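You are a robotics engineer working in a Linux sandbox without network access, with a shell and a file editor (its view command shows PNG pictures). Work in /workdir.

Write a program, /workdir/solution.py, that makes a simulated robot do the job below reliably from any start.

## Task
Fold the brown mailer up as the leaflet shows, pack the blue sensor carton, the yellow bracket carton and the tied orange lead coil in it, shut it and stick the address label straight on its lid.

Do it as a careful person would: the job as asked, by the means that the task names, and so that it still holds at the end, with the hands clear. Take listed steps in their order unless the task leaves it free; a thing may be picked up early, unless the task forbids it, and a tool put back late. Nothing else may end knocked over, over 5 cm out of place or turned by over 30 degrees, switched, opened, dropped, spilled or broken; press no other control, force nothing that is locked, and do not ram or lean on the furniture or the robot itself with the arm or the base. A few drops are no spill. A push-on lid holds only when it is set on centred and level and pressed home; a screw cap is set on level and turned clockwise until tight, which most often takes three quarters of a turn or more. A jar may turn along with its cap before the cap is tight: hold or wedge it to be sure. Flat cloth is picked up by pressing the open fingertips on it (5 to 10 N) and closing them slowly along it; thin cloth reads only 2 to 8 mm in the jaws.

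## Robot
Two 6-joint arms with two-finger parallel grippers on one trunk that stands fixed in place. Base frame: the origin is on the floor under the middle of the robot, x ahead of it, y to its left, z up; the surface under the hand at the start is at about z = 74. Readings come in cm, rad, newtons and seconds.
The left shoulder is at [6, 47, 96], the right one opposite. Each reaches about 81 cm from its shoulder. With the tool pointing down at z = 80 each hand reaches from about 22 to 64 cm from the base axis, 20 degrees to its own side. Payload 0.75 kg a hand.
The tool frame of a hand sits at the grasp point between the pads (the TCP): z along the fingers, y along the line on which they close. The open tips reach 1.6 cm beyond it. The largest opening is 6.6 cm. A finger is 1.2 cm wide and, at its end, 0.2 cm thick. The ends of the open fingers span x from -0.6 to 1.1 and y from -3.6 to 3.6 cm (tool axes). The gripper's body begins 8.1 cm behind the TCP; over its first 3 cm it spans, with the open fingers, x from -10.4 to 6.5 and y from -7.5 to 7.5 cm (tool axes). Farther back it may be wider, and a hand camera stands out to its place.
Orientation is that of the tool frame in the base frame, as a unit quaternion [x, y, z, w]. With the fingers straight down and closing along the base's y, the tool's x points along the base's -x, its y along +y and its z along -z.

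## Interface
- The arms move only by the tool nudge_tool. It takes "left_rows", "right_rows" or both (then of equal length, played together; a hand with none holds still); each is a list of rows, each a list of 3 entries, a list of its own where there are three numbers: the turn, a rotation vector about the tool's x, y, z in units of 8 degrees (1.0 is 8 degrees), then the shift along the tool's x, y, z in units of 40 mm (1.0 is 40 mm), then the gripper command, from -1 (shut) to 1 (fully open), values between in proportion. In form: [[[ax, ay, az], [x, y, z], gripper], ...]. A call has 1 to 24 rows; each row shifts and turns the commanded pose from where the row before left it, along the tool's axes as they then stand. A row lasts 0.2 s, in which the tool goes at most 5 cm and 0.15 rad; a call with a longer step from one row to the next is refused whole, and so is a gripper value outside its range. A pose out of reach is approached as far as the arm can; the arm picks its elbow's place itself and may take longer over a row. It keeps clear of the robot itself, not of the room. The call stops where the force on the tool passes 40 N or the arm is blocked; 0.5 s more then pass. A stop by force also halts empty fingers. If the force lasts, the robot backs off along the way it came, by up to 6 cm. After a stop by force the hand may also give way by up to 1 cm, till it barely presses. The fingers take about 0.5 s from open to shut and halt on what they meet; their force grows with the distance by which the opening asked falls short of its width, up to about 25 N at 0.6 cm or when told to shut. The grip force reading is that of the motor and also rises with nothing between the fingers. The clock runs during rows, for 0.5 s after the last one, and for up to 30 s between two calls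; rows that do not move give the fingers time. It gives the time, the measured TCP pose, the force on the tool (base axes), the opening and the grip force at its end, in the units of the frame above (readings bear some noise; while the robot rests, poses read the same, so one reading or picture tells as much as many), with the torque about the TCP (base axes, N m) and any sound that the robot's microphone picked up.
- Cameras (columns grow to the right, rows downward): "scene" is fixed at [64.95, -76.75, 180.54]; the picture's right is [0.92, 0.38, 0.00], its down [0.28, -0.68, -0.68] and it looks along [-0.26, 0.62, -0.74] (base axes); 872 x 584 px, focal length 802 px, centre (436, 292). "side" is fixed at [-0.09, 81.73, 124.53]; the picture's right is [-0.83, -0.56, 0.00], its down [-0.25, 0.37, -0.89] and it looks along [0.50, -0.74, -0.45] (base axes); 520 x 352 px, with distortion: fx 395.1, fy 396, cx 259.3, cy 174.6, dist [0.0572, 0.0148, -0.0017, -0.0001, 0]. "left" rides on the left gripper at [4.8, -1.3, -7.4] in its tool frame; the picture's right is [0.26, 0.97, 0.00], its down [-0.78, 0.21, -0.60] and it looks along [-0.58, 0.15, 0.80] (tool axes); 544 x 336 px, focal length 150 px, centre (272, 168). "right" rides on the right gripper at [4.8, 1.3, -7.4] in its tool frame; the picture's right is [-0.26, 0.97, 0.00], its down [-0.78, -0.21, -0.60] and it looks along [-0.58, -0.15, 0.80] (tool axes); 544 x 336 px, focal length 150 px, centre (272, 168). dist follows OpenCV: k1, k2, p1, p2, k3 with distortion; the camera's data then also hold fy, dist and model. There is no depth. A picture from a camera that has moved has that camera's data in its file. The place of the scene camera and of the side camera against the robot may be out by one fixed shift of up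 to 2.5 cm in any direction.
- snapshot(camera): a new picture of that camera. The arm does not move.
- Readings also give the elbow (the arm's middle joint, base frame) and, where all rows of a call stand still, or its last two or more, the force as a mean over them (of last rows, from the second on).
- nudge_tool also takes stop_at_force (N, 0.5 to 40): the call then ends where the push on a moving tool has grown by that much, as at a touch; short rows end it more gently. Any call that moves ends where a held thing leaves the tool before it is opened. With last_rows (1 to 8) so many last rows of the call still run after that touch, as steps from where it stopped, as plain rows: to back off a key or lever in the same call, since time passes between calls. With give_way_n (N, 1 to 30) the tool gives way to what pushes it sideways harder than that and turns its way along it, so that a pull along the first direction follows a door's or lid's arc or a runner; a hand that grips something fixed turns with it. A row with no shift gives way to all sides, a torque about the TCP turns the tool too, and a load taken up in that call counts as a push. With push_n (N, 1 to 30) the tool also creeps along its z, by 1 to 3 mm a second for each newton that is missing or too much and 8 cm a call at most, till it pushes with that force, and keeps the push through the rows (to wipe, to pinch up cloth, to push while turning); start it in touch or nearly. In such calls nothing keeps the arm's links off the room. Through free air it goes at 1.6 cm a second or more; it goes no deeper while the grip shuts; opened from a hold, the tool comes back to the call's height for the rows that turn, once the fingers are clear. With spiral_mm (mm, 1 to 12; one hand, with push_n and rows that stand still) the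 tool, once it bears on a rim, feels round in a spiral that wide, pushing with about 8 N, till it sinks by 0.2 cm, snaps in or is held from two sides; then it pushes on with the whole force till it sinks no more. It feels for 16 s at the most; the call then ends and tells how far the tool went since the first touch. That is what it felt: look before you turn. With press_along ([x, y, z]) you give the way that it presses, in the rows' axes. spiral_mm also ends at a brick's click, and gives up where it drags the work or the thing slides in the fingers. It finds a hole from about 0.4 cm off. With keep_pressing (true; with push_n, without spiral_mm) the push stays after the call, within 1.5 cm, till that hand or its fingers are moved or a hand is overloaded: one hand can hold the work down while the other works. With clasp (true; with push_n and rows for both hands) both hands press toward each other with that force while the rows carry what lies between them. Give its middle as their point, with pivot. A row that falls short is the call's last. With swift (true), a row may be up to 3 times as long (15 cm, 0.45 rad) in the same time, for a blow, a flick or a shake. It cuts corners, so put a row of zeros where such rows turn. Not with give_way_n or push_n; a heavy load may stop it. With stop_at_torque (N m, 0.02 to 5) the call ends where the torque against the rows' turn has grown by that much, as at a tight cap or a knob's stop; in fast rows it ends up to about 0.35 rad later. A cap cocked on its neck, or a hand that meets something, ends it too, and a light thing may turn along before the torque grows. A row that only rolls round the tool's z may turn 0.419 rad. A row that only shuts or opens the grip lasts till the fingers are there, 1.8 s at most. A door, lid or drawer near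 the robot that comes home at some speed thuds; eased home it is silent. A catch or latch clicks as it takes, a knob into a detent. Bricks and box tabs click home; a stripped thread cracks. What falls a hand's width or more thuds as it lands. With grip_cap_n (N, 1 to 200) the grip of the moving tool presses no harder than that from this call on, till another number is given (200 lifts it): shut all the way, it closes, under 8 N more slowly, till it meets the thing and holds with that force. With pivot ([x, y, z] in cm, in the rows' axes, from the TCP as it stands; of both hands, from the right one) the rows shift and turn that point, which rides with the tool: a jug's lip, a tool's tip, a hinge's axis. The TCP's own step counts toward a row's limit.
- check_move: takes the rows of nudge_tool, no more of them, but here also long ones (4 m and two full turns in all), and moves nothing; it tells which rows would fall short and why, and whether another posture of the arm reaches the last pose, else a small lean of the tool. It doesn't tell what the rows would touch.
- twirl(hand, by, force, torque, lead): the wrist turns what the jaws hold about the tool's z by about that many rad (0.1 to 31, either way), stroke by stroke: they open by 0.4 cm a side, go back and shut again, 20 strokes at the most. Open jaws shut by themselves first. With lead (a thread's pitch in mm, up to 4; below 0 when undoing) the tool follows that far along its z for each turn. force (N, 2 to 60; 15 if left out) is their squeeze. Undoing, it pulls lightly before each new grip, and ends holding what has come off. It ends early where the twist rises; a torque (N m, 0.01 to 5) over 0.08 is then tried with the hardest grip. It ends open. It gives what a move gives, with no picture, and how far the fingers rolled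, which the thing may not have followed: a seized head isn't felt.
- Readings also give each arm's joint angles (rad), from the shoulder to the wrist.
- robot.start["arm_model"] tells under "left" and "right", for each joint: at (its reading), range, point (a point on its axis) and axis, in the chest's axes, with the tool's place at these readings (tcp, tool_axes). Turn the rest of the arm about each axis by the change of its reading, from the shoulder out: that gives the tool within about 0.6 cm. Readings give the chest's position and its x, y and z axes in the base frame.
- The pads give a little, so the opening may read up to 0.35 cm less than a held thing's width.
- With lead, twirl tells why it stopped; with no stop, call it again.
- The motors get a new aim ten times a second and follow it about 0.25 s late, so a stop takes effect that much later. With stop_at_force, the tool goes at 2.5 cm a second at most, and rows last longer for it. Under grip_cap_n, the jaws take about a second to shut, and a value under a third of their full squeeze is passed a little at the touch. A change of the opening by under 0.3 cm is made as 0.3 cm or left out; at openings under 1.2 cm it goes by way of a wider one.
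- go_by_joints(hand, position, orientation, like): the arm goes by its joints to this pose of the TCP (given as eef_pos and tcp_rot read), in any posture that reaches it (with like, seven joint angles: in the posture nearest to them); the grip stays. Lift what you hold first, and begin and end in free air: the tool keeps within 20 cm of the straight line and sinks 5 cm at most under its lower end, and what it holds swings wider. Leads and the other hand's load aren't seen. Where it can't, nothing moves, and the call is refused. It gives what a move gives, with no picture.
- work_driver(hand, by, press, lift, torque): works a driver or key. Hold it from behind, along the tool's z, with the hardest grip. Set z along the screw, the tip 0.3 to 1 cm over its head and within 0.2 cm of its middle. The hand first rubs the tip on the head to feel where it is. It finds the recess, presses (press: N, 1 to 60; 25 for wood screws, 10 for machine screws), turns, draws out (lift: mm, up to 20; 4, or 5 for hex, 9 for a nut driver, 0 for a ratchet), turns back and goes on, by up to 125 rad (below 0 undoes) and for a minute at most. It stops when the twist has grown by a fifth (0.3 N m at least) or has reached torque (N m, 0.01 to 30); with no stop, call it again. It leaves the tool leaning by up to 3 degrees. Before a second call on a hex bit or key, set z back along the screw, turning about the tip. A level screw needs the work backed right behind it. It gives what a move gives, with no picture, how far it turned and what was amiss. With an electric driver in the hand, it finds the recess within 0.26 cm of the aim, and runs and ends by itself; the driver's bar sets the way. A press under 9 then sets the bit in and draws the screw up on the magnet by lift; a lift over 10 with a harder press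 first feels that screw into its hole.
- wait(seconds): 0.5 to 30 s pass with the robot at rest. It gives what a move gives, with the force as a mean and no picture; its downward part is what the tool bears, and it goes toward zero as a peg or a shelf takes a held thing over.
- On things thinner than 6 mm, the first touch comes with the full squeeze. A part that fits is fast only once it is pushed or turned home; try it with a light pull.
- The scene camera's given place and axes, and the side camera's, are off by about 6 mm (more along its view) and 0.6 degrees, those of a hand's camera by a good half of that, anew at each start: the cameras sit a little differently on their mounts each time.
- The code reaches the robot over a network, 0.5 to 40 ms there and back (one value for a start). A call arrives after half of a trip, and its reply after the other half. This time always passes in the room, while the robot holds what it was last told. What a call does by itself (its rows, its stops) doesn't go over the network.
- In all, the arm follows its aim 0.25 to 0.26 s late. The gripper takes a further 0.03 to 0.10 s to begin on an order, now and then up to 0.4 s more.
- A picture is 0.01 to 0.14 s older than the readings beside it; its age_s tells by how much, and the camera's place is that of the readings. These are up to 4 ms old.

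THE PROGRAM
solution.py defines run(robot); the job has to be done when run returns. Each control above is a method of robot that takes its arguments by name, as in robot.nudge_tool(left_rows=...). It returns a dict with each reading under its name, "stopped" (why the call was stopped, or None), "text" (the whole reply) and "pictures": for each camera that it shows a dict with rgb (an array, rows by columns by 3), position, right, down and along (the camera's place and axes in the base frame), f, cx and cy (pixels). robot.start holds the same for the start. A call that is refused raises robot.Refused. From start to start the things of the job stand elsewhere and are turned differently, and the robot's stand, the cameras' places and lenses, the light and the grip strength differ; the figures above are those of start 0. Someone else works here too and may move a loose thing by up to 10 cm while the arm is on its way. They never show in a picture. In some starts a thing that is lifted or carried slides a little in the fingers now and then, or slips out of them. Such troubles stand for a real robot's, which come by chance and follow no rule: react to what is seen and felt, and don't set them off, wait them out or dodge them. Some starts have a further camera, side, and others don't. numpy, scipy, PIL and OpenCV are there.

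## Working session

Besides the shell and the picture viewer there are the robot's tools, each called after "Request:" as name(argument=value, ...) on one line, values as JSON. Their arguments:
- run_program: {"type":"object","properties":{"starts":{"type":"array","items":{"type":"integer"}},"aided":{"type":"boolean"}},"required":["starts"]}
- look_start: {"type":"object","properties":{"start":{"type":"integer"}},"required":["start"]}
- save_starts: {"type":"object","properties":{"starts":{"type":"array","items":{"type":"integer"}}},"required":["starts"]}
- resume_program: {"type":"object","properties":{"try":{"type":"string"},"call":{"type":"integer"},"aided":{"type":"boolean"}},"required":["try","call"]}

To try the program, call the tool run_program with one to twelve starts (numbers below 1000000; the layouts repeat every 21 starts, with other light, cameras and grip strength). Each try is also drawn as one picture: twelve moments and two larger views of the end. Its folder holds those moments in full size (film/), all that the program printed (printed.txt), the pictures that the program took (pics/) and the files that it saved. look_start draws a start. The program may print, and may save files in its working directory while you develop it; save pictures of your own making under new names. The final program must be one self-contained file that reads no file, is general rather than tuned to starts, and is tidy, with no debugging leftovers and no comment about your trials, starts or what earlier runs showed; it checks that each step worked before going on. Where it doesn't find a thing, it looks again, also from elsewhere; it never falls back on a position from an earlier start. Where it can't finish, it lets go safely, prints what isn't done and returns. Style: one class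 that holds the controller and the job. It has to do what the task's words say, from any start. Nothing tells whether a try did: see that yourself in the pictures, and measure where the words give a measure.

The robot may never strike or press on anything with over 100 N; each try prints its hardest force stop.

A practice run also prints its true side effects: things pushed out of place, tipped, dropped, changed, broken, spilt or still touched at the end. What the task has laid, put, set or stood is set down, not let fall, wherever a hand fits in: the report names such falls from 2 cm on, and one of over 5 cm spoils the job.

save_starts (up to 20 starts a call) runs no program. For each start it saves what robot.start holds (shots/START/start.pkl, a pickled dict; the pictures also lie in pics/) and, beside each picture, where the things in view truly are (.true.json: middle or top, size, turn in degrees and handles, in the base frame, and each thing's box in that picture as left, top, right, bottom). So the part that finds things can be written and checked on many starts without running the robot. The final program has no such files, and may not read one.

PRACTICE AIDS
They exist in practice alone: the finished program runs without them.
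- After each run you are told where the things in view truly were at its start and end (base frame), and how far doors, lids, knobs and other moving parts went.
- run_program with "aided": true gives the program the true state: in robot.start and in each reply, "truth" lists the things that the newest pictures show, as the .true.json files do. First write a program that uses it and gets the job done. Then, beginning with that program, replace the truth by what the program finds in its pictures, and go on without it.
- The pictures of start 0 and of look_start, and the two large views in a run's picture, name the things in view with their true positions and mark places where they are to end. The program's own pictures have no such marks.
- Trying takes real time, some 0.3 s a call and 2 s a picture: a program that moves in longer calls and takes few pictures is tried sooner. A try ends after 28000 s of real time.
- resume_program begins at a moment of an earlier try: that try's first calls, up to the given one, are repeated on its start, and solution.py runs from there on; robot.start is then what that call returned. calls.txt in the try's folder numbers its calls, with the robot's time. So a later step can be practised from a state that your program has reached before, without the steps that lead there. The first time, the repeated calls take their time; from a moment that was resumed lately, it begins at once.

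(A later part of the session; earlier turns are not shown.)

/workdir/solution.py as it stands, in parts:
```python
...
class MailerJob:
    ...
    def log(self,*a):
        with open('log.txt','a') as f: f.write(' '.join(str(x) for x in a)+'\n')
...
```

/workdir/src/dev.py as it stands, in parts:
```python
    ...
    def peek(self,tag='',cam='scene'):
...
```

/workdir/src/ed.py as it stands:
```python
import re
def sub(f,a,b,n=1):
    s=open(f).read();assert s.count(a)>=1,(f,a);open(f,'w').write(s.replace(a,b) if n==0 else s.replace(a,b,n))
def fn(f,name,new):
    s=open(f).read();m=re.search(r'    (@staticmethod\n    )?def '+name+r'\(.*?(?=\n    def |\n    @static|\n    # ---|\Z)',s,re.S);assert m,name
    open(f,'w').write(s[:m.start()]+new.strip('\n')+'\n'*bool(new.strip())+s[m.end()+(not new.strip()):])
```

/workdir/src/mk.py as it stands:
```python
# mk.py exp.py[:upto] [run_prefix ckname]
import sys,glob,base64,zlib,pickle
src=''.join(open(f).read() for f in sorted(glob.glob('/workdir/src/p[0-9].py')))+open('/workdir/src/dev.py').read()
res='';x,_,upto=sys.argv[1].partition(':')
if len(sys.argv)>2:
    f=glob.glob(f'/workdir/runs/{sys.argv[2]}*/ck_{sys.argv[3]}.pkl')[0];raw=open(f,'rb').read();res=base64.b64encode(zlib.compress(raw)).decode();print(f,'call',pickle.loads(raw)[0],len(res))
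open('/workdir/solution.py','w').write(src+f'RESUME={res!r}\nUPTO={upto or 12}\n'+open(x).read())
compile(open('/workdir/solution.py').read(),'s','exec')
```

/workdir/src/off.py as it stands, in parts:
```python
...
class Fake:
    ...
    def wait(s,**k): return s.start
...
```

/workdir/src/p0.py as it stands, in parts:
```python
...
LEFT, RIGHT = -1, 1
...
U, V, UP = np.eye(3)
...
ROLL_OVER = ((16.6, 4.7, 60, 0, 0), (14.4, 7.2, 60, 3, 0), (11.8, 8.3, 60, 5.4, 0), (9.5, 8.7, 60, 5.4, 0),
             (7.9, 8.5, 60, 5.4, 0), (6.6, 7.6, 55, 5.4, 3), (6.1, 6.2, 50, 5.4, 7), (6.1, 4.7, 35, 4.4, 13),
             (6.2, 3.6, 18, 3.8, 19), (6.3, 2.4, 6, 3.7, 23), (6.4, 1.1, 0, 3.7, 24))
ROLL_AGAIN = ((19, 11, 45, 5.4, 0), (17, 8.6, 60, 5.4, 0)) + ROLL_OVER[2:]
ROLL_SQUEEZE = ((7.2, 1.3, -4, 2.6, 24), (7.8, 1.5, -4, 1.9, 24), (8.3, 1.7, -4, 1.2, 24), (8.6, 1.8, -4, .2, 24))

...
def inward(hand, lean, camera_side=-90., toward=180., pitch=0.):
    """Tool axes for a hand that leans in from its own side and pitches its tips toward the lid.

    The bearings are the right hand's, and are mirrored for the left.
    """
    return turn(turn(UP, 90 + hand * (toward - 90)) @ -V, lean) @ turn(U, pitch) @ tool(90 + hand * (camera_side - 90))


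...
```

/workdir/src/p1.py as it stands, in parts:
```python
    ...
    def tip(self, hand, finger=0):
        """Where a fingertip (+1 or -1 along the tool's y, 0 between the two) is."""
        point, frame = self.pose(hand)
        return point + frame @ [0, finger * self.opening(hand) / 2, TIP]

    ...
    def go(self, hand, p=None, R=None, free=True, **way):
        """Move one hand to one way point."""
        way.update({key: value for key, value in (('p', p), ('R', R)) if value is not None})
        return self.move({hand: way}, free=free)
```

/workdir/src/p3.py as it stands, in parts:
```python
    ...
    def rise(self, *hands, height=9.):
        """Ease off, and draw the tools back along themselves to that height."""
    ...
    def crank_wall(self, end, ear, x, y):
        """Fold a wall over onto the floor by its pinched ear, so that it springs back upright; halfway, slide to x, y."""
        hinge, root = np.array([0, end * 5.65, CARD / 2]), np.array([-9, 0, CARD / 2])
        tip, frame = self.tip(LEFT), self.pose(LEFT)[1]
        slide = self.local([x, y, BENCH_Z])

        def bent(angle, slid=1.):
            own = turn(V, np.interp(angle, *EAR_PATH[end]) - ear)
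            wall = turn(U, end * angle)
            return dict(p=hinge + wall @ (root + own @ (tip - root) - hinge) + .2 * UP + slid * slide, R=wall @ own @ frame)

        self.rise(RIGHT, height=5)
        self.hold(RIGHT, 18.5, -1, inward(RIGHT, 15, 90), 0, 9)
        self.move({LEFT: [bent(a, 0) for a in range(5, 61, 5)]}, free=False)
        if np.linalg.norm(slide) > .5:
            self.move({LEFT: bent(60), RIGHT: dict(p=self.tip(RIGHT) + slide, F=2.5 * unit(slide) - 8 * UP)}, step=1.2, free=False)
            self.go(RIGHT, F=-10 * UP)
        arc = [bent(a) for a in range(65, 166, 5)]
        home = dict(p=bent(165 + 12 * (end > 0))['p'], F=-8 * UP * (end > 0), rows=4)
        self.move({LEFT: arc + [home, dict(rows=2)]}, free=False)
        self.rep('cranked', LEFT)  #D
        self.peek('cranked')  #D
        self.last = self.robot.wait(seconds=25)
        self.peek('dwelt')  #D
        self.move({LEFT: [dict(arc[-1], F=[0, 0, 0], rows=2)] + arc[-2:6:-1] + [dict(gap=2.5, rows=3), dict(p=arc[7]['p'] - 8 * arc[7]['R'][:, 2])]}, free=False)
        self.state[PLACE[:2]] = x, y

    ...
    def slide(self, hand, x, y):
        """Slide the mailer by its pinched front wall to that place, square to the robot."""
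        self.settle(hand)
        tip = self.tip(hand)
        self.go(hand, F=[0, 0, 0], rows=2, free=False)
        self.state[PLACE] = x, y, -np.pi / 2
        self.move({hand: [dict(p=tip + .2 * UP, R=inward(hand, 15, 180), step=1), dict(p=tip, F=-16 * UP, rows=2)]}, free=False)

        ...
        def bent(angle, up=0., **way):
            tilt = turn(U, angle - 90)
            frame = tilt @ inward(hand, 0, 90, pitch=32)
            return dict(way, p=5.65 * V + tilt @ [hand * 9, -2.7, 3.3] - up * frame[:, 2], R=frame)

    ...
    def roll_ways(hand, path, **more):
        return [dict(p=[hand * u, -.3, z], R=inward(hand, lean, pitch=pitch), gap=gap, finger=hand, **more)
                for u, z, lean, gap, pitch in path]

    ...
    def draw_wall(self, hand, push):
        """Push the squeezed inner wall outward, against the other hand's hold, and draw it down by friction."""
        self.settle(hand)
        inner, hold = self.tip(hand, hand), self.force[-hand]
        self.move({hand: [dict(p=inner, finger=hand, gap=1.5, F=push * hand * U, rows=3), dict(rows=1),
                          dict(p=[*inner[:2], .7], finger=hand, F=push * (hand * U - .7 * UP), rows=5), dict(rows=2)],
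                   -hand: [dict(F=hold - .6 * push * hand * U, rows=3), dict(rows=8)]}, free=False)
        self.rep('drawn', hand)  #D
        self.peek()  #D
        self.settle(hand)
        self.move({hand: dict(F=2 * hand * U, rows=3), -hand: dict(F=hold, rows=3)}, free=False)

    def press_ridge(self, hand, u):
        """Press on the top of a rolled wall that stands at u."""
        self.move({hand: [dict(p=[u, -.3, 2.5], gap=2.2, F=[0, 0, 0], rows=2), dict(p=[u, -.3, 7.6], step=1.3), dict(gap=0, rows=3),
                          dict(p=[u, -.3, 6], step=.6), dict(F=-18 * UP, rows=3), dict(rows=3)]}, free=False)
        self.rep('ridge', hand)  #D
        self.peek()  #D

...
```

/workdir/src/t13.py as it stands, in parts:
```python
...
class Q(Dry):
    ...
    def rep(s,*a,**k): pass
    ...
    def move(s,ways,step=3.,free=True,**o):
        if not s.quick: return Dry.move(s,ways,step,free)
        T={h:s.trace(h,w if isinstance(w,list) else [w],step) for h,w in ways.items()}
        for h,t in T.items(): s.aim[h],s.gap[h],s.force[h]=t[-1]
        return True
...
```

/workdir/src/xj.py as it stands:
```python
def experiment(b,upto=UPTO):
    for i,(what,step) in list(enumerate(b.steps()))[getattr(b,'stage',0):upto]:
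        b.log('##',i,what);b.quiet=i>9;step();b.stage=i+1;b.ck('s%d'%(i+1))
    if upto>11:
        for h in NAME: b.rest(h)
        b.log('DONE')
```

```bash
cd /workdir/src; python3 - <<'E'
from ed import *
sub('p0.py',"(6.6, 7.6, 55, 5.4, 3), (6.1, 6.2, 50, 5.4, 7), (6.1, 4.7, 35, 4.4, 13),","(6.6, 7.6, 55, 5.4, 3), (6.1, 6.2, 50, 5.4, 8), (6.1, 4.7, 35, 4.4, 16),")
sub('p0.py',"(6.2, 3.6, 18, 3.8, 19), (6.3, 2.4, 6, 3.7, 23), (6.4, 1.1, 0, 3.7, 24))","(6.2, 3.6, 18, 3.8, 23), (6.3, 2.4, 6, 3.7, 27), (6.4, 1.1, 0, 3.7, 28))")
sub('p0.py',"((7.2, 1.3, -4, 2.6, 24), (7.8, 1.5, -4, 1.9, 24), (8.3, 1.7, -4, 1.2, 24), (8.6, 1.8, -4, .2, 24))","((7.2, 1.3, -4, 2.6, 28), (7.8, 1.5, -4, 1.9, 28), (8.3, 1.7, -4, 1.2, 28), (8.6, 1.8, -4, .2, 28))")
E
python3 mk.py xj.py; python3 t13.py "[0,19]" 7-8 | cut -c1-200 | sed -E 's/move:34<//; s/<<lambda>:[0-9]+//'
cat > /workdir/S <<'E'
#!/bin/bash
# summary of runs with prefix
for d in /workdir/runs/$1*; do echo "== $(basename $d) $(grep '^## ' $d/log.txt | tail -1) | $(grep -E '^end|^DONE' $d/log.txt | tr '\n' ' ') BAD=$(grep -c BAD $d/log.txt) stops=$(grep -c '!!!' $d/log.txt)"; grep -E '^EXC' $d/log.txt | sed -E 's/File "solution.py", line ([0-9]+), in /\1:/g' | cut -c1-260; done
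E
chmod +x /workdir/S
```

```text
unreachable -1 [-6.2, -0.3, 3.6] 0.6666666666666666 [-39.  28. 117. -78.  10.  32.]
0 21.0 62 o[42 48] drag drag drag FAIL lock the left wall roll_wall roll_wall move move tracethe left hand cannot reach where it has to
unreachable -1 [-6.2, -0.3, 3.6] 0.6666666666666666 [-39.  28. 117. -78.  10.  32.]
19 28.0 73 b[40 48] y[43 58] o[34 55] drag drag drag FAIL lock the left wall roll_wall roll_wall move move tracethe left hand cannot reach where it has to
```

```bash
cd /workdir/src; python3 - <<'E'
from ed import *
sub('p0.py',"(6.1, 6.2, 50, 5.4, 8), (6.1, 4.7, 35, 4.4, 16),","(6.1, 6.2, 50, 5.4, 7), (6.1, 4.7, 35, 4.4, 13),")
sub('p0.py',"(6.2, 3.6, 18, 3.8, 23), (6.3, 2.4, 6, 3.7, 27), (6.4, 1.1, 0, 3.7, 28))","(6.2, 3.6, 18, 3.8, 19), (6.3, 2.4, 6, 3.7, 24), (6.4, 1.1, 0, 3.7, 27))")
sub('p0.py',"((7.2, 1.3, -4, 2.6, 28), (7.8, 1.5, -4, 1.9, 28), (8.3, 1.7, -4, 1.2, 28), (8.6, 1.8, -4, .2, 28))","((7.2, 1.3, -4, 2.6, 27), (7.8, 1.5, -4, 1.9, 27), (8.3, 1.7, -4, 1.2, 27), (8.6, 1.8, -4, .2, 27))")
sub('p3.py',"p=[hand * u, -.3, z], R=inward","p=[hand * u, -.6, z], R=inward")
sub('p3.py',"[u, -.3,","[u, -.6,",0)
E
python3 mk.py xj.py; python3 t13.py "[0,19]" 7-8 | cut -c1-200 | sed -E 's/move:34<//; s/<<lambda>:[0-9]+//' | tail -8
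```

```text
rise:619<let_go:786 {'r finger front': -0.2}
0 21.0 62 o[42 48] drag drag drag b[40  8] y[41  3] o[39 -2] (55, 0)
roll_wall:858<roll_wall:28 {'l limit5': 0.2}
rise:619<let_go:786 {'l finger front': -0.2}
get_under:818<lock_side:1455 {'r rail block': 0.3}
roll_wall:858<roll_wall:28 {'r d405 lid': 0.6, 'r d405 tuck': 0.5}
rise:619<let_go:786 {'r finger front': -0.2}
19 28.0 73 b[40 48] y[43 58] o[34 55] drag drag drag b[40  8] y[41  3] o[39 -2] (55, 0)
```

```bash
cd /workdir/src; python3 - <<'E'
from ed import *
sub('p0.py',"(6.3, 2.4, 6, 3.7, 24), (6.4, 1.1, 0, 3.7, 27))","(6.3, 2.5, 6, 3.7, 24), (6.4, 1.2, 0, 3.7, 30))")
sub('p0.py',"((7.2, 1.3, -4, 2.6, 27), (7.8, 1.5, -4, 1.9, 27), (8.3, 1.7, -4, 1.2, 27), (8.6, 1.8, -4, .2, 27))","((7.2, 1.4, -4, 2.6, 30), (7.8, 1.6, -4, 1.9, 30), (8.3, 1.8, -4, 1.2, 30), (8.6, 1.9, -4, .2, 30))")
sub('p3.py',"p=[hand * u, -.6, z], R=inward","p=[hand * u, np.interp(pitch, (20, 30), (-.6, .7)), z], R=inward")
sub('p3.py',"[u, -.6,","[u, .7,",0)
sub('p3.py',"[*inner[:2], .7]","[*inner[:2], .9]")
E
python3 mk.py xj.py; python3 t13.py "[19]" 7-8 | cut -c1-200 | sed -E 's/move:34<//; s/<<lambda>:[0-9]+//' | tail -8;python3 t13.py "range(21)" | grep -E "FAIL|unreach"
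```

```text
roll_wall:858<roll_wall:28 {'l d405 tuck': 0.6, 'l limit5': 0.2}
rise:619<let_go:786 {'l finger front': 0.4}
get_under:818<lock_side:1455 {'r rail block': 0.3}
roll_wall:858<roll_wall:28 {'r d405 lid': 0.3, 'r d405 tuck': -0.0}
rise:619<let_go:786 {'r finger front': 0.4}
19 28.0 73 b[40 48] y[43 58] o[34 55] drag drag drag b[40  8] y[41  3] o[39 -2] (55, 0)
```

```bash
cd /workdir/src; sed -i 's/np.interp(pitch, (20, 30), (-.6, .7))/np.interp(pitch, (24, 30), (-.6, .7))/' p3.py; python3 mk.py xj.py
```

```text
(no output)
```

Request:
run_program(starts=[0,7,15,19], aided=true)

```text
start 0: the program ran to its end; ended at 480 s after 251 calls; force stops 0; side effects: pk box front is still touched; pk box left inner is still touched; picture: runs/072_start0/film.png
truly, at the start (base frame, cm): brown mailer middle [39.3, -3.3, 74.1], turned 66.0 degrees; blue sensor carton middle [28.4, 40.9, 74.9], turned 141.0 degrees; brown mailer inside top [38.9, -3.1, 74.3], turned 66.0 degrees; yellow bracket carton middle [53.1, 37.7, 74.9], turned 143.0 degrees; tied orange lead coil middle [55.0, 24.0, 74.8], turned -75.0 degrees; address label middle [43.2, -31.8, 81.5], turned -99.0 degrees; brown mailer left back ear middle [26.9, -10.3, 74.1], turned to 0.0 degrees (shut 90.0, open 0.0); brown mailer back wall middle [31.5, 0.2, 74.1], turned to -0.0 degrees (shut 90.0, open 0.0); brown mailer left lid wing middle [19.5, -5.8, 74.1], turned to 0.0 degrees (shut 90.0, open 0.0); brown mailer left outer wall middle [34.3, -14.5, 74.1], turned to -0.0 degrees (shut 90.0, open 0.0); brown mailer left wall top middle [33.0, -17.4, 74.1], turned to 0.0 degrees (shut 90.0, open 0.0); brown mailer lid middle [23.8, 3.6, 74.1], turned to -0.0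 degrees (shut 90.0, open 0.0); brown mailer left inner wall middle [31.7, -20.3, 74.1], turned to 0.0 degrees (shut 90.0, open 0.0); brown mailer left front ear middle [42.3, -17.2, 74.1], turned to -0.0 degrees (shut 90.0, open 0.0); brown mailer tuck flap middle [16.5, 6.9, 74.1], turned to -0.0 degrees (shut 90.0, open 0.0); brown mailer front wall middle [47.1, -6.7, 74.1], turned to 0.0 degrees (shut 90.0, open 0.0)
truly, at the end (base frame, cm): brown mailer middle [41.3, 5.4, 74.1], turned -91.0 degrees; blue sensor carton middle [28.4, 40.9, 74.9], turned 141.0 degrees; brown mailer inside top [41.7, 5.4, 74.3], turned -91.0 degrees; yellow bracket carton middle [53.1, 37.7, 74.9], turned 143.0 degrees; tied orange lead coil middle [55.2, 48.2, 74.8], turned 50.0 degrees; address label middle [43.2, -31.8, 81.5], turned -99.0 degrees; brown mailer left inner wall middle [41.5, 23.5, 77.2], turned to 8.1 degrees (shut 90.0, open 0.0); brown mailer right front ear middle [37.9, -3.5, 76.9], turned to 89.4 degrees (shut 90.0, open 0.0); brown mailer left wall top middle [41.5, 20.7, 75.6], turned to 8.9 degrees (shut 90.0, open 0.0); brown mailer front wall middle [35.6, 5.5, 77.0], turned to 89.4 degrees (shut 90.0, open 0.0); brown mailer left outer wall middle [41.4, 17.6, 74.8], turned to 13.4 degrees (shut 90.0, open 0.0); brown mailer right outer wall middle [41.1, -6.8, 74.2], turned to 0.8 degrees (shut 90.0, open 0.0); brown mailer right back ear middle [44.8, -3.8, 77.3], turned to 84.6 degrees (shut 90.0, open 0.0); brown mailer left front ear middle [38.2, 14.5, 76.9], turned to 90.4 degrees (shut 90.0, open 0.0); brown mailer right wall top middle [41.0, -10.0, 74.2], turned to 1.2 degrees (shut 90.0, open 0.0); brown mailer left back ear middle [45.0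, 14.6, 77.3], turned to 85.4 degrees (shut 90.0, open 0.0)
truly, parts that move: brown mailer left back ear turns from 90 (shut) to 0 (open) degrees: 0 at the start, -73 to 148.2 on the way, 85.4 at the end; brown mailer back wall turns from 90 (shut) to 0 (open) degrees: -0 at the start, -0 to 142.6 on the way, 81.9 at the end; brown mailer left lid wing turns from 90 (shut) to 0 (open) degrees: 0 at the start, 0 to 0.2 on the way, 0.1 at the end; brown mailer left outer wall turns from 90 (shut) to 0 (open) degrees: -0 at the start, -0.2 to 13.4 on the way, 13.4 at the end; brown mailer left wall top turns from 90 (shut) to 0 (open) degrees: 0 at the start, -0.5 to 8.9 on the way, 8.9 at the end; brown mailer lid turns from 90 (shut) to 0 (open) degrees: -0 at the start, -0 to -0 on the way, 0 at the end; brown mailer left inner wall turns from 90 (shut) to 0 (open) degrees: 0 at the start, 0 to 8.1 on the way, 8.1 at the end; brown mailer left front ear turns from 90 (shut) to 0 (open) degrees: -0 at the start, -40.4 to 156.2 on the way, 90.4 at the end

start 7: the program ran to its end; ended at 654 s after 365 calls; force stops 2, the hardest at 40 N; side effects: none; picture: runs/072_start7/film.png
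truly, at the start (base frame, cm): brown mailer middle [37.7, -5.7, 74.1], turned -111.0 degrees; blue sensor carton middle [66.7, 36.6, 74.9], turned 103.0 degrees; brown mailer inside top [38.1, -5.8, 74.3], turned -111.0 degrees; yellow bracket carton middle [36.2, 25.1, 74.9], turned -84.0 degrees; tied orange lead coil middle [58.0, 23.5, 74.8], turned 89.0 degrees; address label middle [51.3, -37.9, 81.5], turned -57.0 degrees; brown mailer front wall middle [29.8, -2.6, 74.1], turned to 0.0 degrees (shut 90.0, open 0.0); brown mailer right outer wall middle [33.2, -17.1, 74.1], turned to -0.0 degrees (shut 90.0, open 0.0); brown mailer right front ear middle [25.7, -13.3, 74.1], turned to -0.0 degrees (shut 90.0, open 0.0); brown mailer right wall top middle [32.0, -20.1, 74.1], turned to 0.0 degrees (shut 90.0, open 0.0); brown mailer back wall middle [45.7, -8.8, 74.1], turned to -0.0 degrees (shut 90.0, open 0.0); brown mailer right back ear middle [41.3, -19.4, 74.1], turned to 0.0 degrees (shut 90.0, open 0.0); brown mailer right inner wall middle [30.9, -23.1, 74.1], turned to 0.0 degrees (shut 90.0, open 0.0); brown mailer left outer wall middle [42.2, 5.7, 74.1], turned to -0.0 degrees (shut 90.0, open 0.0); brown mailer left front ear middle [34.0, 8.1, 74.1], turned to -0.0 degrees (shut 90.0, open 0.0); brown mailer left back ear middle [49.7, 1.9, 74.1], turned to 0.0 degrees (shut 90.0, open 0.0)
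truly, at the end (base frame, cm): brown mailer middle [41.9, 5.8, 74.2], turned -89.0 degrees; blue sensor carton middle [55.0, 47.3, 74.9], turned -108.0 degrees; brown mailer inside top [42.3, 5.8, 74.3], turned -89.0 degrees; yellow bracket carton middle [36.3, 47.7, 74.9], turned 69.0 degrees; tied orange lead coil middle [45.7, 52.4, 74.8], turned -146.0 degrees; address label middle [51.3, -37.9, 81.5], turned -57.0 degrees; brown mailer left wall top middle [41.6, 18.8, 79.0], turned to 24.8 degrees (shut 90.0, open 0.0); brown mailer left inner wall middle [41.7, 16.4, 80.8], turned to 73.1 degrees (shut 90.0, open 0.0); brown mailer left lid wing middle [48.5, 16.3, 85.5], turned to -1.2 degrees (shut 90.0, open 0.0); brown mailer right lid wing middle [48.9, -4.4, 85.5], turned to 0.1 degrees (shut 90.0, open 0.0); brown mailer right inner wall middle [42.3, -12.9, 74.3], turned to 1.0 degrees (shut 90.0, open 0.0); brown mailer left outer wall middle [41.7, 16.9, 76.4], turned to 51.7 degrees (shut 90.0, open 0.0); brown mailer right wall top middle [42.2, -9.7, 74.2], turned to 0.9 degrees (shut 90.0, open 0.0); brown mailer right front ear middle [38.9, -3.5, 77.0], turned to 84.7 degrees (shut 90.0, open 0.0); brown mailer left front ear middle [38.5, 14.9, 76.9], turned to 86.2 degrees (shut 90.0, open 0.0); brown mailer left back ear middle [45.2, 15.2, 77.1], turned to 82.4 degrees (shut 90.0, open 0.0)
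truly, parts that move: brown mailer front wall turns from 90 (shut) to 0 (open) degrees: 0 at the start, 0 to 91.3 on the way, 89.3 at the end; brown mailer right outer wall turns from 90 (shut) to 0 (open) degrees: -0 at the start, -5.7 to 2.1 on the way, -0.1 at the end; brown mailer right front ear turns from 90 (shut) to 0 (open) degrees: -0 at the start, -30.9 to 147.3 on the way, 84.7 at the end; brown mailer right wall top turns from 90 (shut) to 0 (open) degrees: 0 at the start, -0.2 to 1.7 on the way, 0.9 at the end; brown mailer back wall turns from 90 (shut) to 0 (open) degrees: -0 at the start, -0 to 143.6 on the way, 82.2 at the end; brown mailer right back ear turns from 90 (shut) to 0 (open) degrees: 0 at the start, -16.9 to 147.3 on the way, 84.4 at the end; brown mailer right inner wall turns from 90 (shut) to 0 (open) degrees: 0 at the start, 0 to 2.6 on the way, 1 at the end; brown mailer left outer wall turns from 90 (shut) to 0 (open) degrees: -0 at the start, -0 to 91.2 on the way, 51.7 at the end

start 15: the program ran to its end; ended at 694 s after 366 calls; force stops 2, the hardest at 44 N; side effects: none; picture: runs/072_start15/film.png
truly, at the start (base frame, cm): brown mailer middle [31.0, 4.3, 74.1], turned -69.0 degrees; blue sensor carton middle [32.7, 34.2, 74.9], turned -121.0 degrees; brown mailer inside top [31.4, 4.5, 74.3], turned -69.0 degrees; yellow bracket carton middle [51.8, 28.0, 74.9], turned 145.0 degrees; tied orange lead coil middle [43.7, 48.5, 74.8], turned 16.0 degrees; address label middle [33.6, -33.0, 81.5], turned -97.0 degrees; brown mailer left lid wing middle [43.1, 20.2, 74.1], turned to 0.0 degrees (shut 90.0, open 0.0); brown mailer left inner wall middle [24.2, 21.7, 74.1], turned to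 0.0 degrees (shut 90.0, open 0.0); brown mailer left back ear middle [34.7, 18.1, 74.1], turned to 0.0 degrees (shut 90.0, open 0.0); brown mailer right front ear middle [27.3, -9.4, 74.1], turned to -0.0 degrees (shut 90.0, open 0.0); brown mailer right outer wall middle [35.4, -7.1, 74.1], turned to -0.0 degrees (shut 90.0, open 0.0); brown mailer left wall top middle [25.4, 18.8, 74.1], turned to 0.0 degrees (shut 90.0, open 0.0); brown mailer front wall middle [23.0, 1.2, 74.1], turned to 0.0 degrees (shut 90.0, open 0.0); brown mailer right wall top middle [36.6, -10.1, 74.1], turned to 0.0 degrees (shut 90.0, open 0.0); brown mailer right inner wall middle [37.8, -13.0, 74.1], turned to 0.0 degrees (shut 90.0, open 0.0); brown mailer left outer wall middle [26.5, 15.8, 74.1], turned to -0.0 degrees (shut 90.0, open 0.0)
truly, at the end (base frame, cm): brown mailer middle [41.2, 5.9, 74.1], turned -87.0 degrees; blue sensor carton middle [33.3, 48.7, 74.9], turned 72.0 degrees; brown mailer inside top [41.6, 6.0, 74.3], turned -87.0 degrees; yellow bracket carton middle [54.6, 48.4, 74.9], turned -109.0 degrees; tied orange lead coil middle [43.8, 48.6, 74.8], turned 17.0 degrees; address label middle [33.6, -33.0, 81.5], turned -97.0 degrees; brown mailer left lid wing middle [48.4, 16.6, 85.3], turned to -1.2 degrees (shut 90.0, open 0.0); brown mailer right lid wing middle [49.4, -4.0, 85.4], turned to 0.0 degrees (shut 90.0, open 0.0); brown mailer left inner wall middle [40.6, 19.1, 78.9], turned to 46.1 degrees (shut 90.0, open 0.0); brown mailer left wall top middle [40.5, 20.8, 76.3], turned to 63.1 degrees (shut 90.0, open 0.0); brown mailer right inner wall middle [42.1, -12.7, 74.3], turned to 0.9 degrees (shut 90.0, open 0.0); brown mailer right wall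 top middle [41.9, -9.5, 74.2], turned to 0.8 degrees (shut 90.0, open 0.0); brown mailer right front ear middle [38.5, -3.3, 76.9], turned to 86.6 degrees (shut 90.0, open 0.0); brown mailer left outer wall middle [40.6, 18.0, 75.1], turned to 18.3 degrees (shut 90.0, open 0.0); brown mailer right back ear middle [45.3, -3.1, 77.3], turned to 83.9 degrees (shut 90.0, open 0.0); brown mailer left back ear middle [44.5, 15.4, 77.3], turned to 83.1 degrees (shut 90.0, open 0.0)
truly, parts that move: brown mailer left lid wing turns from 90 (shut) to 0 (open) degrees: 0 at the start, -3.8 to 0.1 on the way, -1.2 at the end; brown mailer left inner wall turns from 90 (shut) to 0 (open) degrees: 0 at the start, 0 to 131.6 on the way, 46.1 at the end; brown mailer left back ear turns from 90 (shut) to 0 (open) degrees: 0 at the start, -73.4 to 144.5 on the way, 83.1 at the end; brown mailer right front ear turns from 90 (shut) to 0 (open) degrees: -0 at the start, -32.2 to 150.6 on the way, 86.6 at the end; brown mailer right outer wall turns from 90 (shut) to 0 (open) degrees: -0 at the start, -4.5 to 3.1 on the way, 0.2 at the end; brown mailer left wall top turns from 90 (shut) to 0 (open) degrees: 0 at the start, -0.4 to 111.1 on the way, 63.1 at the end; brown mailer front wall turns from 90 (shut) to 0 (open) degrees: 0 at the start, 0 to 91.7 on the way, 89.7 at the end; brown mailer right wall top turns from 90 (shut) to 0 (open) degrees: 0 at the start, -0.4 to 1.5 on the way, 0.8 at the end

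start 19: the program ran to its end; ended at 727 s after 394 calls; force stops 3, the hardest at 40 N; side effects: none; picture: runs/072_start19/film.png
truly, at the start (base frame, cm): brown mailer middle [42.2, -5.2, 74.1], turned 49.0 degrees; blue sensor carton middle [68.8, 41.1, 74.9], turned 21.0 degrees; brown mailer inside top [41.9, -4.9, 74.3], turned 49.0 degrees; yellow bracket carton middle [67.5, 26.2, 74.9], turned -79.0 degrees; tied orange lead coil middle [46.2, 22.8, 74.8], turned -129.0 degrees; address label middle [42.8, -34.0, 81.5], turned -102.0 degrees; brown mailer left outer wall middle [34.2, -14.4, 74.1], turned to -0.0 degrees (shut 90.0, open 0.0); brown mailer left back ear middle [28.3, -8.3, 74.1], turned to 0.0 degrees (shut 90.0, open 0.0); brown mailer left wall top middle [32.1, -16.9, 74.1], turned to 0.0 degrees (shut 90.0, open 0.0); brown mailer left inner wall middle [30.0, -19.3, 74.1], turned to 0.0 degrees (shut 90.0, open 0.0); brown mailer back wall middle [35.8, 0.4, 74.1], turned to -0.0 degrees (shut 90.0, open 0.0); brown mailer left front ear middle [41.1, -19.4, 74.1], turned to -0.0 degrees (shut 90.0, open 0.0); brown mailer left lid wing middle [22.6, -1.8, 74.1], turned to 0.0 degrees (shut 90.0, open 0.0); brown mailer front wall middle [48.7, -10.8, 74.1], turned to 0.0 degrees (shut 90.0, open 0.0); brown mailer lid middle [29.4, 5.9, 74.1], turned to -0.0 degrees (shut 90.0, open 0.0); brown mailer right back ear middle [43.4, 9.0, 74.1], turned to 0.0 degrees (shut 90.0, open 0.0)
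truly, at the end (base frame, cm): brown mailer middle [42.2, 4.7, 74.2], turned -93.0 degrees; blue sensor carton middle [50.7, 47.7, 74.9], turned 70.0 degrees; brown mailer inside top [42.6, 4.7, 74.4], turned -93.0 degrees; yellow bracket carton middle [40.2, 48.0, 74.9], turned 66.0 degrees; tied orange lead coil middle [46.0, 57.1, 74.8], turned 10.0 degrees; address label middle [42.8, -34.0, 81.5], turned -102.0 degrees; brown mailer left inner wall middle [42.8, 17.6, 79.5], turned to 22.0 degrees (shut 90.0, open 0.0); brown mailer right lid wing middle [49.9, -5.9, 85.4], turned to 0.1 degrees (shut 90.0, open 0.0); brown mailer left wall top middle [42.9, 19.3, 76.8], turned to 78.5 degrees (shut 90.0, open 0.0); brown mailer left lid wing middle [50.8, 14.8, 85.2], turned to -1.0 degrees (shut 90.0, open 0.0); brown mailer right inner wall middle [41.4, -13.9, 74.2], turned to 0.8 degrees (shut 90.0, open 0.0); brown mailer right wall top middle [41.5, -10.8, 74.2], turned to 0.8 degrees (shut 90.0, open 0.0); brown mailer right back ear middle [45.6, -4.6, 77.6], turned to 86.2 degrees (shut 90.0, open 0.0); brown mailer right front ear middle [38.6, -4.2, 77.1], turned to 87.5 degrees (shut 90.0, open 0.0); brown mailer right outer wall middle [41.7, -7.5, 74.2], turned to -2.1 degrees (shut 90.0, open 0.0); brown mailer left outer wall middle [42.7, 16.7, 75.3], turned to 24.3 degrees (shut 90.0, open 0.0)
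truly, parts that move: brown mailer left outer wall turns from 90 (shut) to 0 (open) degrees: -0 at the start, -0 to 91.2 on the way, 24.3 at the end; brown mailer left back ear turns from 90 (shut) to 0 (open) degrees: 0 at the start, -73.9 to 143.3 on the way, 82.4 at the end; brown mailer left wall top turns from 90 (shut) to 0 (open) degrees: 0 at the start, -1 to 134.8 on the way, 78.5 at the end; brown mailer left inner wall turns from 90 (shut) to 0 (open) degrees: 0 at the start, -13.6 to 122.1 on the way, 22 at the end; brown mailer back wall turns from 90 (shut) to 0 (open) degrees: -0 at the start, -0 to 143.3 on the way, 77.5 at the end; brown mailer left front ear turns from 90 (shut) to 0 (open) degrees: -0 at the start, -40.9 to 151.3 on the way, 87.2 at the end; brown mailer left lid wing turns from 90 (shut) to 0 (open) degrees: 0 at the start, -3.2 to 0.2 on the way, -1 at the end; brown mailer front wall turns from 90 (shut) to 0 (open) degrees: 0 at the start, -0.1 to 90.6 on the way, 89.7 at the end
```

```bash
cd /workdir; ./S 072
```

```text
== 072_start0 ## 7 lock the left wall | end t=480 calls 251  BAD=0 stops=1
EXC 1616:experiment 1535:<lambda> 1456:lock_side 858:roll_wall 340:move 267:trace raise RuntimeError(f'the {NAME[hand]} hand cannot reach where it has to') RuntimeError: the left hand cannot reach where it has to
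== 072_start15 ## 7 lock the left wall | end t=694 calls 366  BAD=2 stops=8
EXC 1616:experiment 1535:<lambda> 1464:lock_side raise RuntimeError(f'the {NAME[hand]} wall did not lock') RuntimeError: the left wall did not lock
== 072_start19 ## 7 lock the left wall | end t=727 calls 394  BAD=0 stops=7
EXC 1616:experiment 1535:<lambda> 1464:lock_side raise RuntimeError(f'the {NAME[hand]} wall did not lock') RuntimeError: the left wall did not lock
== 072_start7 ## 7 lock the left wall | end t=654 calls 365  BAD=0 stops=11
EXC 1616:experiment 1535:<lambda> 1464:lock_side raise RuntimeError(f'the {NAME[hand]} wall did not lock') RuntimeError: the left wall did not lock
```

```bash
cd /workdir; F='s/(f|b)ear[R]=[0-9()-]+ ?//g; s/; the commanded.*//; s/ +/ /g'; grep -h -A1 "cranked l" runs/072_start{0,7}/log.txt | sed -E "$F" | cut -c1-130;  for s in 0 7; do echo == $s; sed -n '/## 7/,$p' runs/072_start$s/log.txt | sed -E "$F" | cut -c1-190 | head -24; done
```

```text
 127 t=190 cranked l tip [-6.9 12.9 3.7] err [-0.4 0.7 0.4] F [3. 4. 8.] gap 0.31 24.8
 #128 pic30 cranked TRUE [39.9, 6.6] -89.0 tilt 1 back=142 bearL=-73 outerR=-2
--
 168 t=283 cranked l tip [-10.6 -3.4 2.6] err [-0.1 0. -0.1] F [-3. -5. 4.] gap 0.55 25.2
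 #169 pic37 cranked TRUE [41.9, 6.2] -93.0 tilt 1 fearL=-40 bearL=-32 outerR=-2
--
 131 t=212 cranked l tip [-7.7 12.4 3.7] err [-0.3 0.9 0.6] F [3. 6. 8.] gap 0.27 33.2
 #132 pic31 cranked TRUE [39.5, 6.3] -91.0 tilt 1 back=143 bearL=-74 outerR=-4 innerR=2
--
 171 t=302 cranked l tip [-10.7 -3.7 2.5] err [ 0.1 -0.1 0.1] F [-1. -5. 6.] gap 0.54 32.7
 #172 pic38 cranked TRUE [41.5, 5.9] -95.0 tilt 1 fearL=-40 bearL=-29 outerR=-5 innerR=2
== 0
## 7 lock the left wall
 226 t=422 front pinch r tip [ 5.2 -6.3 3.1] err [ 0.1 -0. 0. ] F [-8. 4. 12.] gap 0.2 25.3
 look pic54 l ok 204 0.50 [ 40.8 6. -89.8] err [-0.2 -0.2 0.2] front=89(89) back=74(74) fearL=92(90) bearL=84 
 233 t=439 pulled l tip [-8.8 2.8 3.2] err [0.2 0.1 0.2] F [2. 2. 6.] gap 0.2 24.7
 #234 pic55 TRUE [40.9, 6.2] -89.0 front=90 back=92 fearL=90 bearL=90 
 look pic56 l ok 204 0.50 [ 40.6 6. -89.3] err [-0.2 -0.1 -0.3] front=89(90) back=84(84) fearL=93 bearL=84 
 241 t=462 pulled l tip [-8.8 2.8 3.2] err [0.2 0.2 0.2] F [2. 3. 8.] gap 0.2 25.1
 #242 pic57 TRUE [40.8, 6.1] -89.0 front=90 back=92 fearL=90 bearL=90 
 look pic58 l ok 202 0.25 [ 40.5 5.9 -88.9] err [-0.3 -0.1 0.1] front=89(90) back=84(84) fearL=94 bearL=84 
 #250 pic59 under TRUE [40.9, 5.8] -90.0 tilt 10 front=82 back=82 fearL=90 outerR=3
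unreachable -1 {'p': [-6.2, np.float64(-0.6), 3.6], 'R': array([[ 0.1 , -0.95, 0.29],
 [-0.95, 0. , 0.33],
 [-0.31, -0.31, -0.9 ]]), 'gap': 3.8, 'finger': -1} 0.6666666666666666 [-0.7 0.47 2.07 -1.12 0.18 0.43]
EXC File "solution.py", line 1616, in experiment File "solution.py", line 1535, in <lambda> File "solution.py", line 1456, in lock_side File "solution.py", line 858, in roll_wall File "solut
end t=480 calls 251
== 7
## 7 lock the left wall
 228 t=438 front pinch r tip [ 5. -6.1 3.2] err [ 0.1 -0.1 -0.2] F [ 4. -1. 12.] gap 0.17 32.8
 look pic55 l ok 214 0.25 [ 41.2 6.2 -90. ] err [ 0.2 0.4 -0. ] front=89(90) back=77(74) fearL=95 bearL=79 
 235 t=454 pulled l tip [-8.5 2.6 3.2] err [ 0.5 -0. 0.2] F [1. 2. 8.] gap 0.17 33.1
 #236 pic56 TRUE [40.9, 5.8] -89.0 front=90 back=92 fearL=83 bearL=89 
 look pic57 l ok 212 0.25 [ 41. 6.1 -89.1] err [ 0.2 0.3 -0.1] front=90(90) back=86(84) fearL=96 bearL=80 
 #244 pic58 under TRUE [41.0, 5.4] -89.0 tilt 9 front=84 fearL=83 bearL=79 outerR=2 ridgeR=2
 #248 pic59 rolled TRUE [41.1, 5.4] -90.0 front=90 back=81 fearL=89 bearL=89 outerL=89 ridgeL=70 innerL=92 
 249 t=482 squeezed l tip [-8.5 0.4 1.7] err [ 0.2 -0.3 -0.2] F [ 0. -2. 0.] gap 0.88 19.6
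 #250 pic60 TRUE [41.0, 5.7] -89.0 tilt 1 front=91 back=82 fearL=90 bearL=90 outerL=90 ridgeL=69 innerL=111 
!!! stopped in row 6 (left hand): the arm was blocked
 251 t=484 drawn l tip [-8.9 0.3 1.9] err [0. 0. 0.] F [ 1. -1. 0.] gap 1.56 0.7
 #252 pic61 TRUE [40.9, 5.9] -89.0 tilt 1 front=91 back=82 fearL=90 bearL=90 outerL=90 ridgeL=68 innerL=112 
!!! stopped in row 5 (left hand): the arm was blocked
 255 t=488 drawn l tip [-9.3 0.4 2.4] err [0. 0. 0.] F [-1. -1. 0.] gap 1.53 0.9
 #256 pic62 TRUE [40.9, 6.3] -88.0 tilt 2 front=91 fearL=90 bearL=90 outerL=90 ridgeL=67 innerL=113 outerR=2
 258 t=494 ridge l tip [-7.9 0.8 6.6] err [0.4 0.1 0.6] F [-1. -1. 22.] gap 0.0 26.0
 #259 pic63 TRUE [40.9, 5.9] -89.0 front=91 fearL=88 bearL=89 outerL=56 ridgeL=38 innerL=79 
 look pic65 l ok 255 0.50 [ 40.8 6.6 -89.5] err [-0.1 0.7 -0.5] front=91 back=86 fearL=95(86) bearL=77(82) outerL=53(51) ridgeL=50(38) innerL=52(67) 
 look pic65 r ok 278 0.50 [ 41. 6.5 -89.2] err [ 0.1 0.6 -0.2] front=91 back=85 fearL=95(86) bearL=76(82) outerL=52(51) ridgeL=49(38) innerL=52(67) 
 269 t=512 front pinch r tip [ 5.1 -5.6 3.1] err [ 0.1 -0.1 -0. ] F [-4. 3. 14.] gap 0.17 32.5
 look pic66 l ok 250 0.50 [ 41.4 6.3 -89.7] err [0.2 0.7 0.3] front=90(90) back=85(82) fearL=95 bearL=76 outerL=52(51) ridgeL=46(38) innerL=55(67) 
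!!! stopped in row 10 (left hand): the force on the tool passed its limit at 40 N (the readings are from after the stop)
 #277 pic67 rolled TRUE [42.3, 4.6] -93.0 front=90 fearL=107 bearL=131 outerL=91 ridgeL=35 innerL=78 
```

```bash
cd /workdir; ls runs/072_start0/pics | grep scene.png | head -4; python3 sheet.py 072_start0 scene 2 1.5 250,130,620,400 $(ls runs/072_start0/pics | grep scene.png | sed -n '3p;7p' | cut -c1-3 | sed 's/^0*//' | paste -sd,)
```

```text
000_scene.png
142_scene.png
154_scene.png
157_scene.png
/workdir/runs/072_start0 2
```

View /workdir/v/s.png

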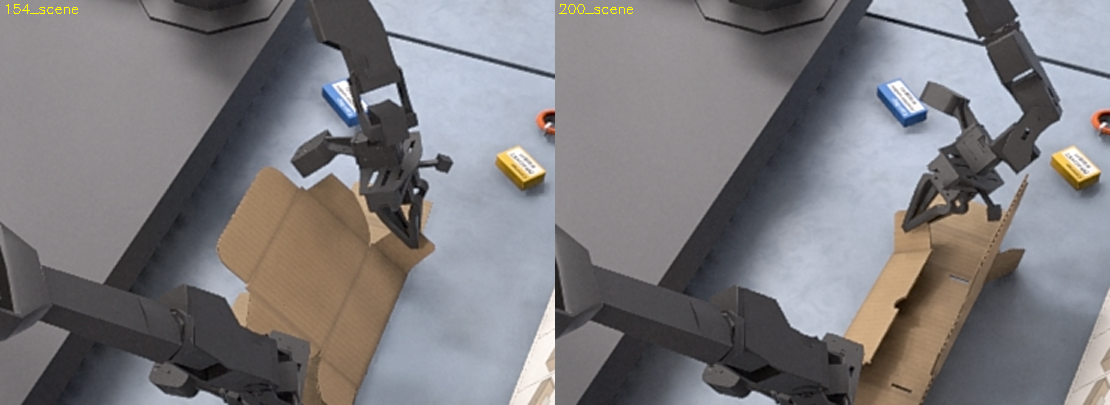

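```bash
cd /workdir/src; python3 - <<'E'
from ed import *
sub('p3.py',"""        home = dict(p=bent(165 + 12 * (end > 0))['p'], F=-8 * UP * (end > 0), rows=4)
        self.move({LEFT: arc + [home, dict(rows=2)]}, free=False)
        self.rep('cranked', LEFT)  #D
        self.peek('cranked')  #D
        self.last = self.robot.wait(seconds=25)
        self.peek('dwelt')  #D
""","""        self.move({LEFT: arc + [dict(F=-8 * UP * (end > 0), rows=2)]}, free=False)
        self.rep('cranked', LEFT)  #D
        self.peek('cranked')  #D
        if end > 0:
            spot = np.array([slide[0] + 5, self.tip(LEFT)[1] - 3.6, 0])
            self.rise(RIGHT, height=10)
            self.move({RIGHT: [dict(p=spot + [13, 0, 10], R=inward(RIGHT, 25)), dict(p=spot + 9 * UP), dict(p=spot + 4.5 * UP, step=1.5)]})
            self.peek('above')  #D
            for z in (3, 2.5, 2, 1.5):
                self.go(RIGHT, spot + z * UP, F=-4 * UP, step=.5, free=False)
                self.rep('pressed', RIGHT, LEFT)  #D
                self.peek('pressed')  #D
        self.last = self.robot.wait(seconds=20)
        self.peek('dwelt')  #D
        if end > 0:
            self.move({RIGHT: [dict(p=spot + 9 * UP, F=[0, 0, 0]), dict(p=spot + [14, 0, 10])]})
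""")
E
python3 mk.py xj.py:4;  python3 t13.py "[19]" 3-3 | cut -c1-200 | sed -E 's/move:34<//; s/<<lambda>:[0-9]+//' | grep -v limit2; python3 mk.py xj.py:4 072_start0 s3
```

```text
19 28.0 73 b[40 48] y[43 58] o[34 55] drag drag drag b[40  8] y[41  3] o[39 -2] (55, 0)
/workdir/runs/072_start0/ck_s3.pkl call 98 28584
```

Request:
resume_program(try="072_start0", call=98, aided=true)

```text
start 0: the program ran to its end; ended at 239 s after 52 calls; force stops 0; side effects: none; picture: runs/073_start0/film.png
truly, at the start (base frame, cm): brown mailer middle [39.3, -3.3, 74.1], turned 66.0 degrees; blue sensor carton middle [28.4, 40.9, 74.9], turned 141.0 degrees; brown mailer inside top [38.9, -3.1, 74.3], turned 66.0 degrees; yellow bracket carton middle [53.1, 37.7, 74.9], turned 143.0 degrees; tied orange lead coil middle [55.0, 24.0, 74.8], turned -75.0 degrees; address label middle [43.2, -31.8, 81.5], turned -99.0 degrees; brown mailer left back ear middle [26.9, -10.3, 74.1], turned to 0.0 degrees (shut 90.0, open 0.0); brown mailer back wall middle [31.5, 0.2, 74.1], turned to -0.0 degrees (shut 90.0, open 0.0); brown mailer left lid wing middle [19.5, -5.8, 74.1], turned to 0.0 degrees (shut 90.0, open 0.0); brown mailer left outer wall middle [34.3, -14.5, 74.1], turned to -0.0 degrees (shut 90.0, open 0.0); brown mailer left wall top middle [33.0, -17.4, 74.1], turned to 0.0 degrees (shut 90.0, open 0.0); brown mailer lid middle [23.8, 3.6, 74.1], turned to -0.0 degrees (shut 90.0, open 0.0); brown mailer left inner wall middle [31.7, -20.3, 74.1], turned to 0.0 degrees (shut 90.0, open 0.0); brown mailer left front ear middle [42.3, -17.2, 74.1], turned to -0.0 degrees (shut 90.0, open 0.0); brown mailer tuck flap middle [16.5, 6.9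, 74.1], turned to -0.0 degrees (shut 90.0, open 0.0); brown mailer front wall middle [47.1, -6.7, 74.1], turned to 0.0 degrees (shut 90.0, open 0.0)
truly, at the end (base frame, cm): brown mailer middle [37.7, 9.3, 74.1], turned -103.0 degrees; blue sensor carton middle [28.4, 40.9, 74.9], turned 141.0 degrees; brown mailer inside top [38.1, 9.2, 74.3], turned -103.0 degrees; yellow bracket carton middle [53.1, 37.7, 74.9], turned 143.0 degrees; tied orange lead coil middle [55.2, 48.2, 74.8], turned 50.0 degrees; address label middle [43.2, -31.8, 81.5], turned -99.0 degrees; brown mailer left lid wing middle [46.8, 17.8, 85.5], turned to 0.2 degrees (shut 90.0, open 0.0); brown mailer right lid wing middle [42.2, -2.4, 85.5], turned to 0.2 degrees (shut 90.0, open 0.0); brown mailer left inner wall middle [41.9, 27.4, 74.4], turned to 1.2 degrees (shut 90.0, open 0.0); brown mailer left wall top middle [41.2, 24.4, 74.2], turned to 1.1 degrees (shut 90.0, open 0.0); brown mailer left outer wall middle [40.5, 21.2, 74.2], turned to 0.6 degrees (shut 90.0, open 0.0); brown mailer left back ear middle [47.0, 18.7, 76.8], turned to -23.1 degrees (shut 90.0, open 0.0); brown mailer right back ear middle [41.1, -3.3, 76.9], turned to -1.0 degrees (shut 90.0, open 0.0); brown mailer right inner wall middle [33.6, -8.9, 74.2], turned to 0.1 degrees (shut 90.0, open 0.0); brown mailer left front ear middle [32.1, 22.3, 74.2], turned to 1.3 degrees (shut 90.0, open 0.0); brown mailer right wall top middle [34.3, -5.8, 74.2], turned to 0.1 degrees (shut 90.0, open 0.0)
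truly, parts that move: brown mailer left back ear turns from 90 (shut) to 0 (open) degrees: 0 at the start, -73.8 to 77.2 on the way, -23.1 at the end; brown mailer back wall turns from 90 (shut) to 0 (open) degrees: -0 at the start, -0 to 142 on the way, 83.3 at the end; brown mailer left lid wing turns from 90 (shut) to 0 (open) degrees: 0 at the start, 0 to 0.2 on the way, 0.2 at the end; brown mailer left outer wall turns from 90 (shut) to 0 (open) degrees: -0 at the start, -0 to 0.7 on the way, 0.6 at the end; brown mailer left wall top turns from 90 (shut) to 0 (open) degrees: 0 at the start, -0.1 to 1.1 on the way, 1.1 at the end; brown mailer lid turns from 90 (shut) to 0 (open) degrees: -0 at the start, -0 to -0 on the way, 0 at the end; brown mailer left inner wall turns from 90 (shut) to 0 (open) degrees: 0 at the start, 0 to 1.2 on the way, 1.2 at the end; brown mailer left front ear turns from 90 (shut) to 0 (open) degrees: -0 at the start, -0.1 to 1.3 on the way, 1.3 at the end
```

```bash
cd /workdir; cat > L <<'E'
#!/bin/bash
# L [width] [run] [from-pattern]
d=$(ls -d /workdir/runs/$2* | tail -1); echo $d; sed -n "/${3:-.}/,\$p" $d/log.txt | grep -v -E "glide|lever|  land | land " | sed -E 's/; the commanded.*//; s/ +/ /g; s/File "solution.py", line ([0-9]+), in /\1:/g' | cut -c1-${1:-170}
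E
./L 130 "" cranked
```

```text
/workdir/runs/073_start0
 127 t=190 cranked l tip [-6.9 13. 3.8] err [-0.2 0.3 0.1] F [4. 6. 5.] gap 0.27 25.2
 #128 pic30 cranked TRUE [39.8, 6.7] -90.0 tilt 1 back=141 bearL=-74 bearR=-9 outerR=-2
 #132 pic31 above TRUE [38.7, 7.3] -96.0 back=142 bearL=-71 bearR=-12
 133 t=201 pressed r tip [8.4 9. 2.3] err [ 0.2 -0.4 -0.6] F [ 3. -3. 3.] gap 0.0 19.6
 133 t=201 pressed l tip [-7. 12.9 3.7] err [-0.3 0.1 0. ] F [1. 4. 6.] gap 0.2 25.6
 #134 pic32 pressed TRUE [38.7, 7.3] -96.0 back=142 bearL=-70 bearR=-12
 135 t=202 pressed r tip [8.2 9.4 2.1] err [-0.1 -0. -0.4] F [ 2. -2. 1.] gap 0.0 19.8
 135 t=202 pressed l tip [-7. 12.9 3.7] err [-0.3 0.1 0. ] F [2. 2. 6.] gap 0.2 25.2
 #136 pic33 pressed TRUE [38.7, 7.3] -96.0 back=142 bearL=-71 bearR=-12
 137 t=203 pressed r tip [8.2 9.4 2. ] err [-0.1 0. 0. ] F [-4. 3. 2.] gap 0.0 19.5
 137 t=203 pressed l tip [-7. 12.9 3.7] err [-0.3 0.1 0. ] F [2. 3. 5.] gap 0.2 24.8
 #138 pic34 pressed TRUE [38.7, 7.3] -96.0 back=142 bearL=-71 bearR=-12
 139 t=204 pressed r tip [8.1 9.5 1.9] err [-0.1 0.1 0.4] F [ 3. -3. 9.] gap 0.0 19.6
 139 t=204 pressed l tip [-7. 12.9 3.7] err [-0.3 0.1 0. ] F [3. 3. 5.] gap 0.2 25.2
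 #140 pic35 pressed TRUE [38.7, 7.3] -96.0 back=142 bearL=-71 bearR=-12
 #142 pic36 dwelt TRUE [38.6, 7.3] -96.0 back=142 bearL=-71 bearR=-12
 look pic38 l ok 145 0.25 [ 37.6 9.1 -102.7] err [-0.1 -0.2 0.3] back=84 bearL=-26(-23)
 look pic38 r ok 194 0.25 [ 37.6 9. -102.7] err [-0.1 -0.3 0.3] back=84 bearL=-26(-23)
 #150 pic39 TRUE [37.7, 9.3] -103.0 bearL=-23
== ck s4 150 t=238
end t=238 calls 150
```

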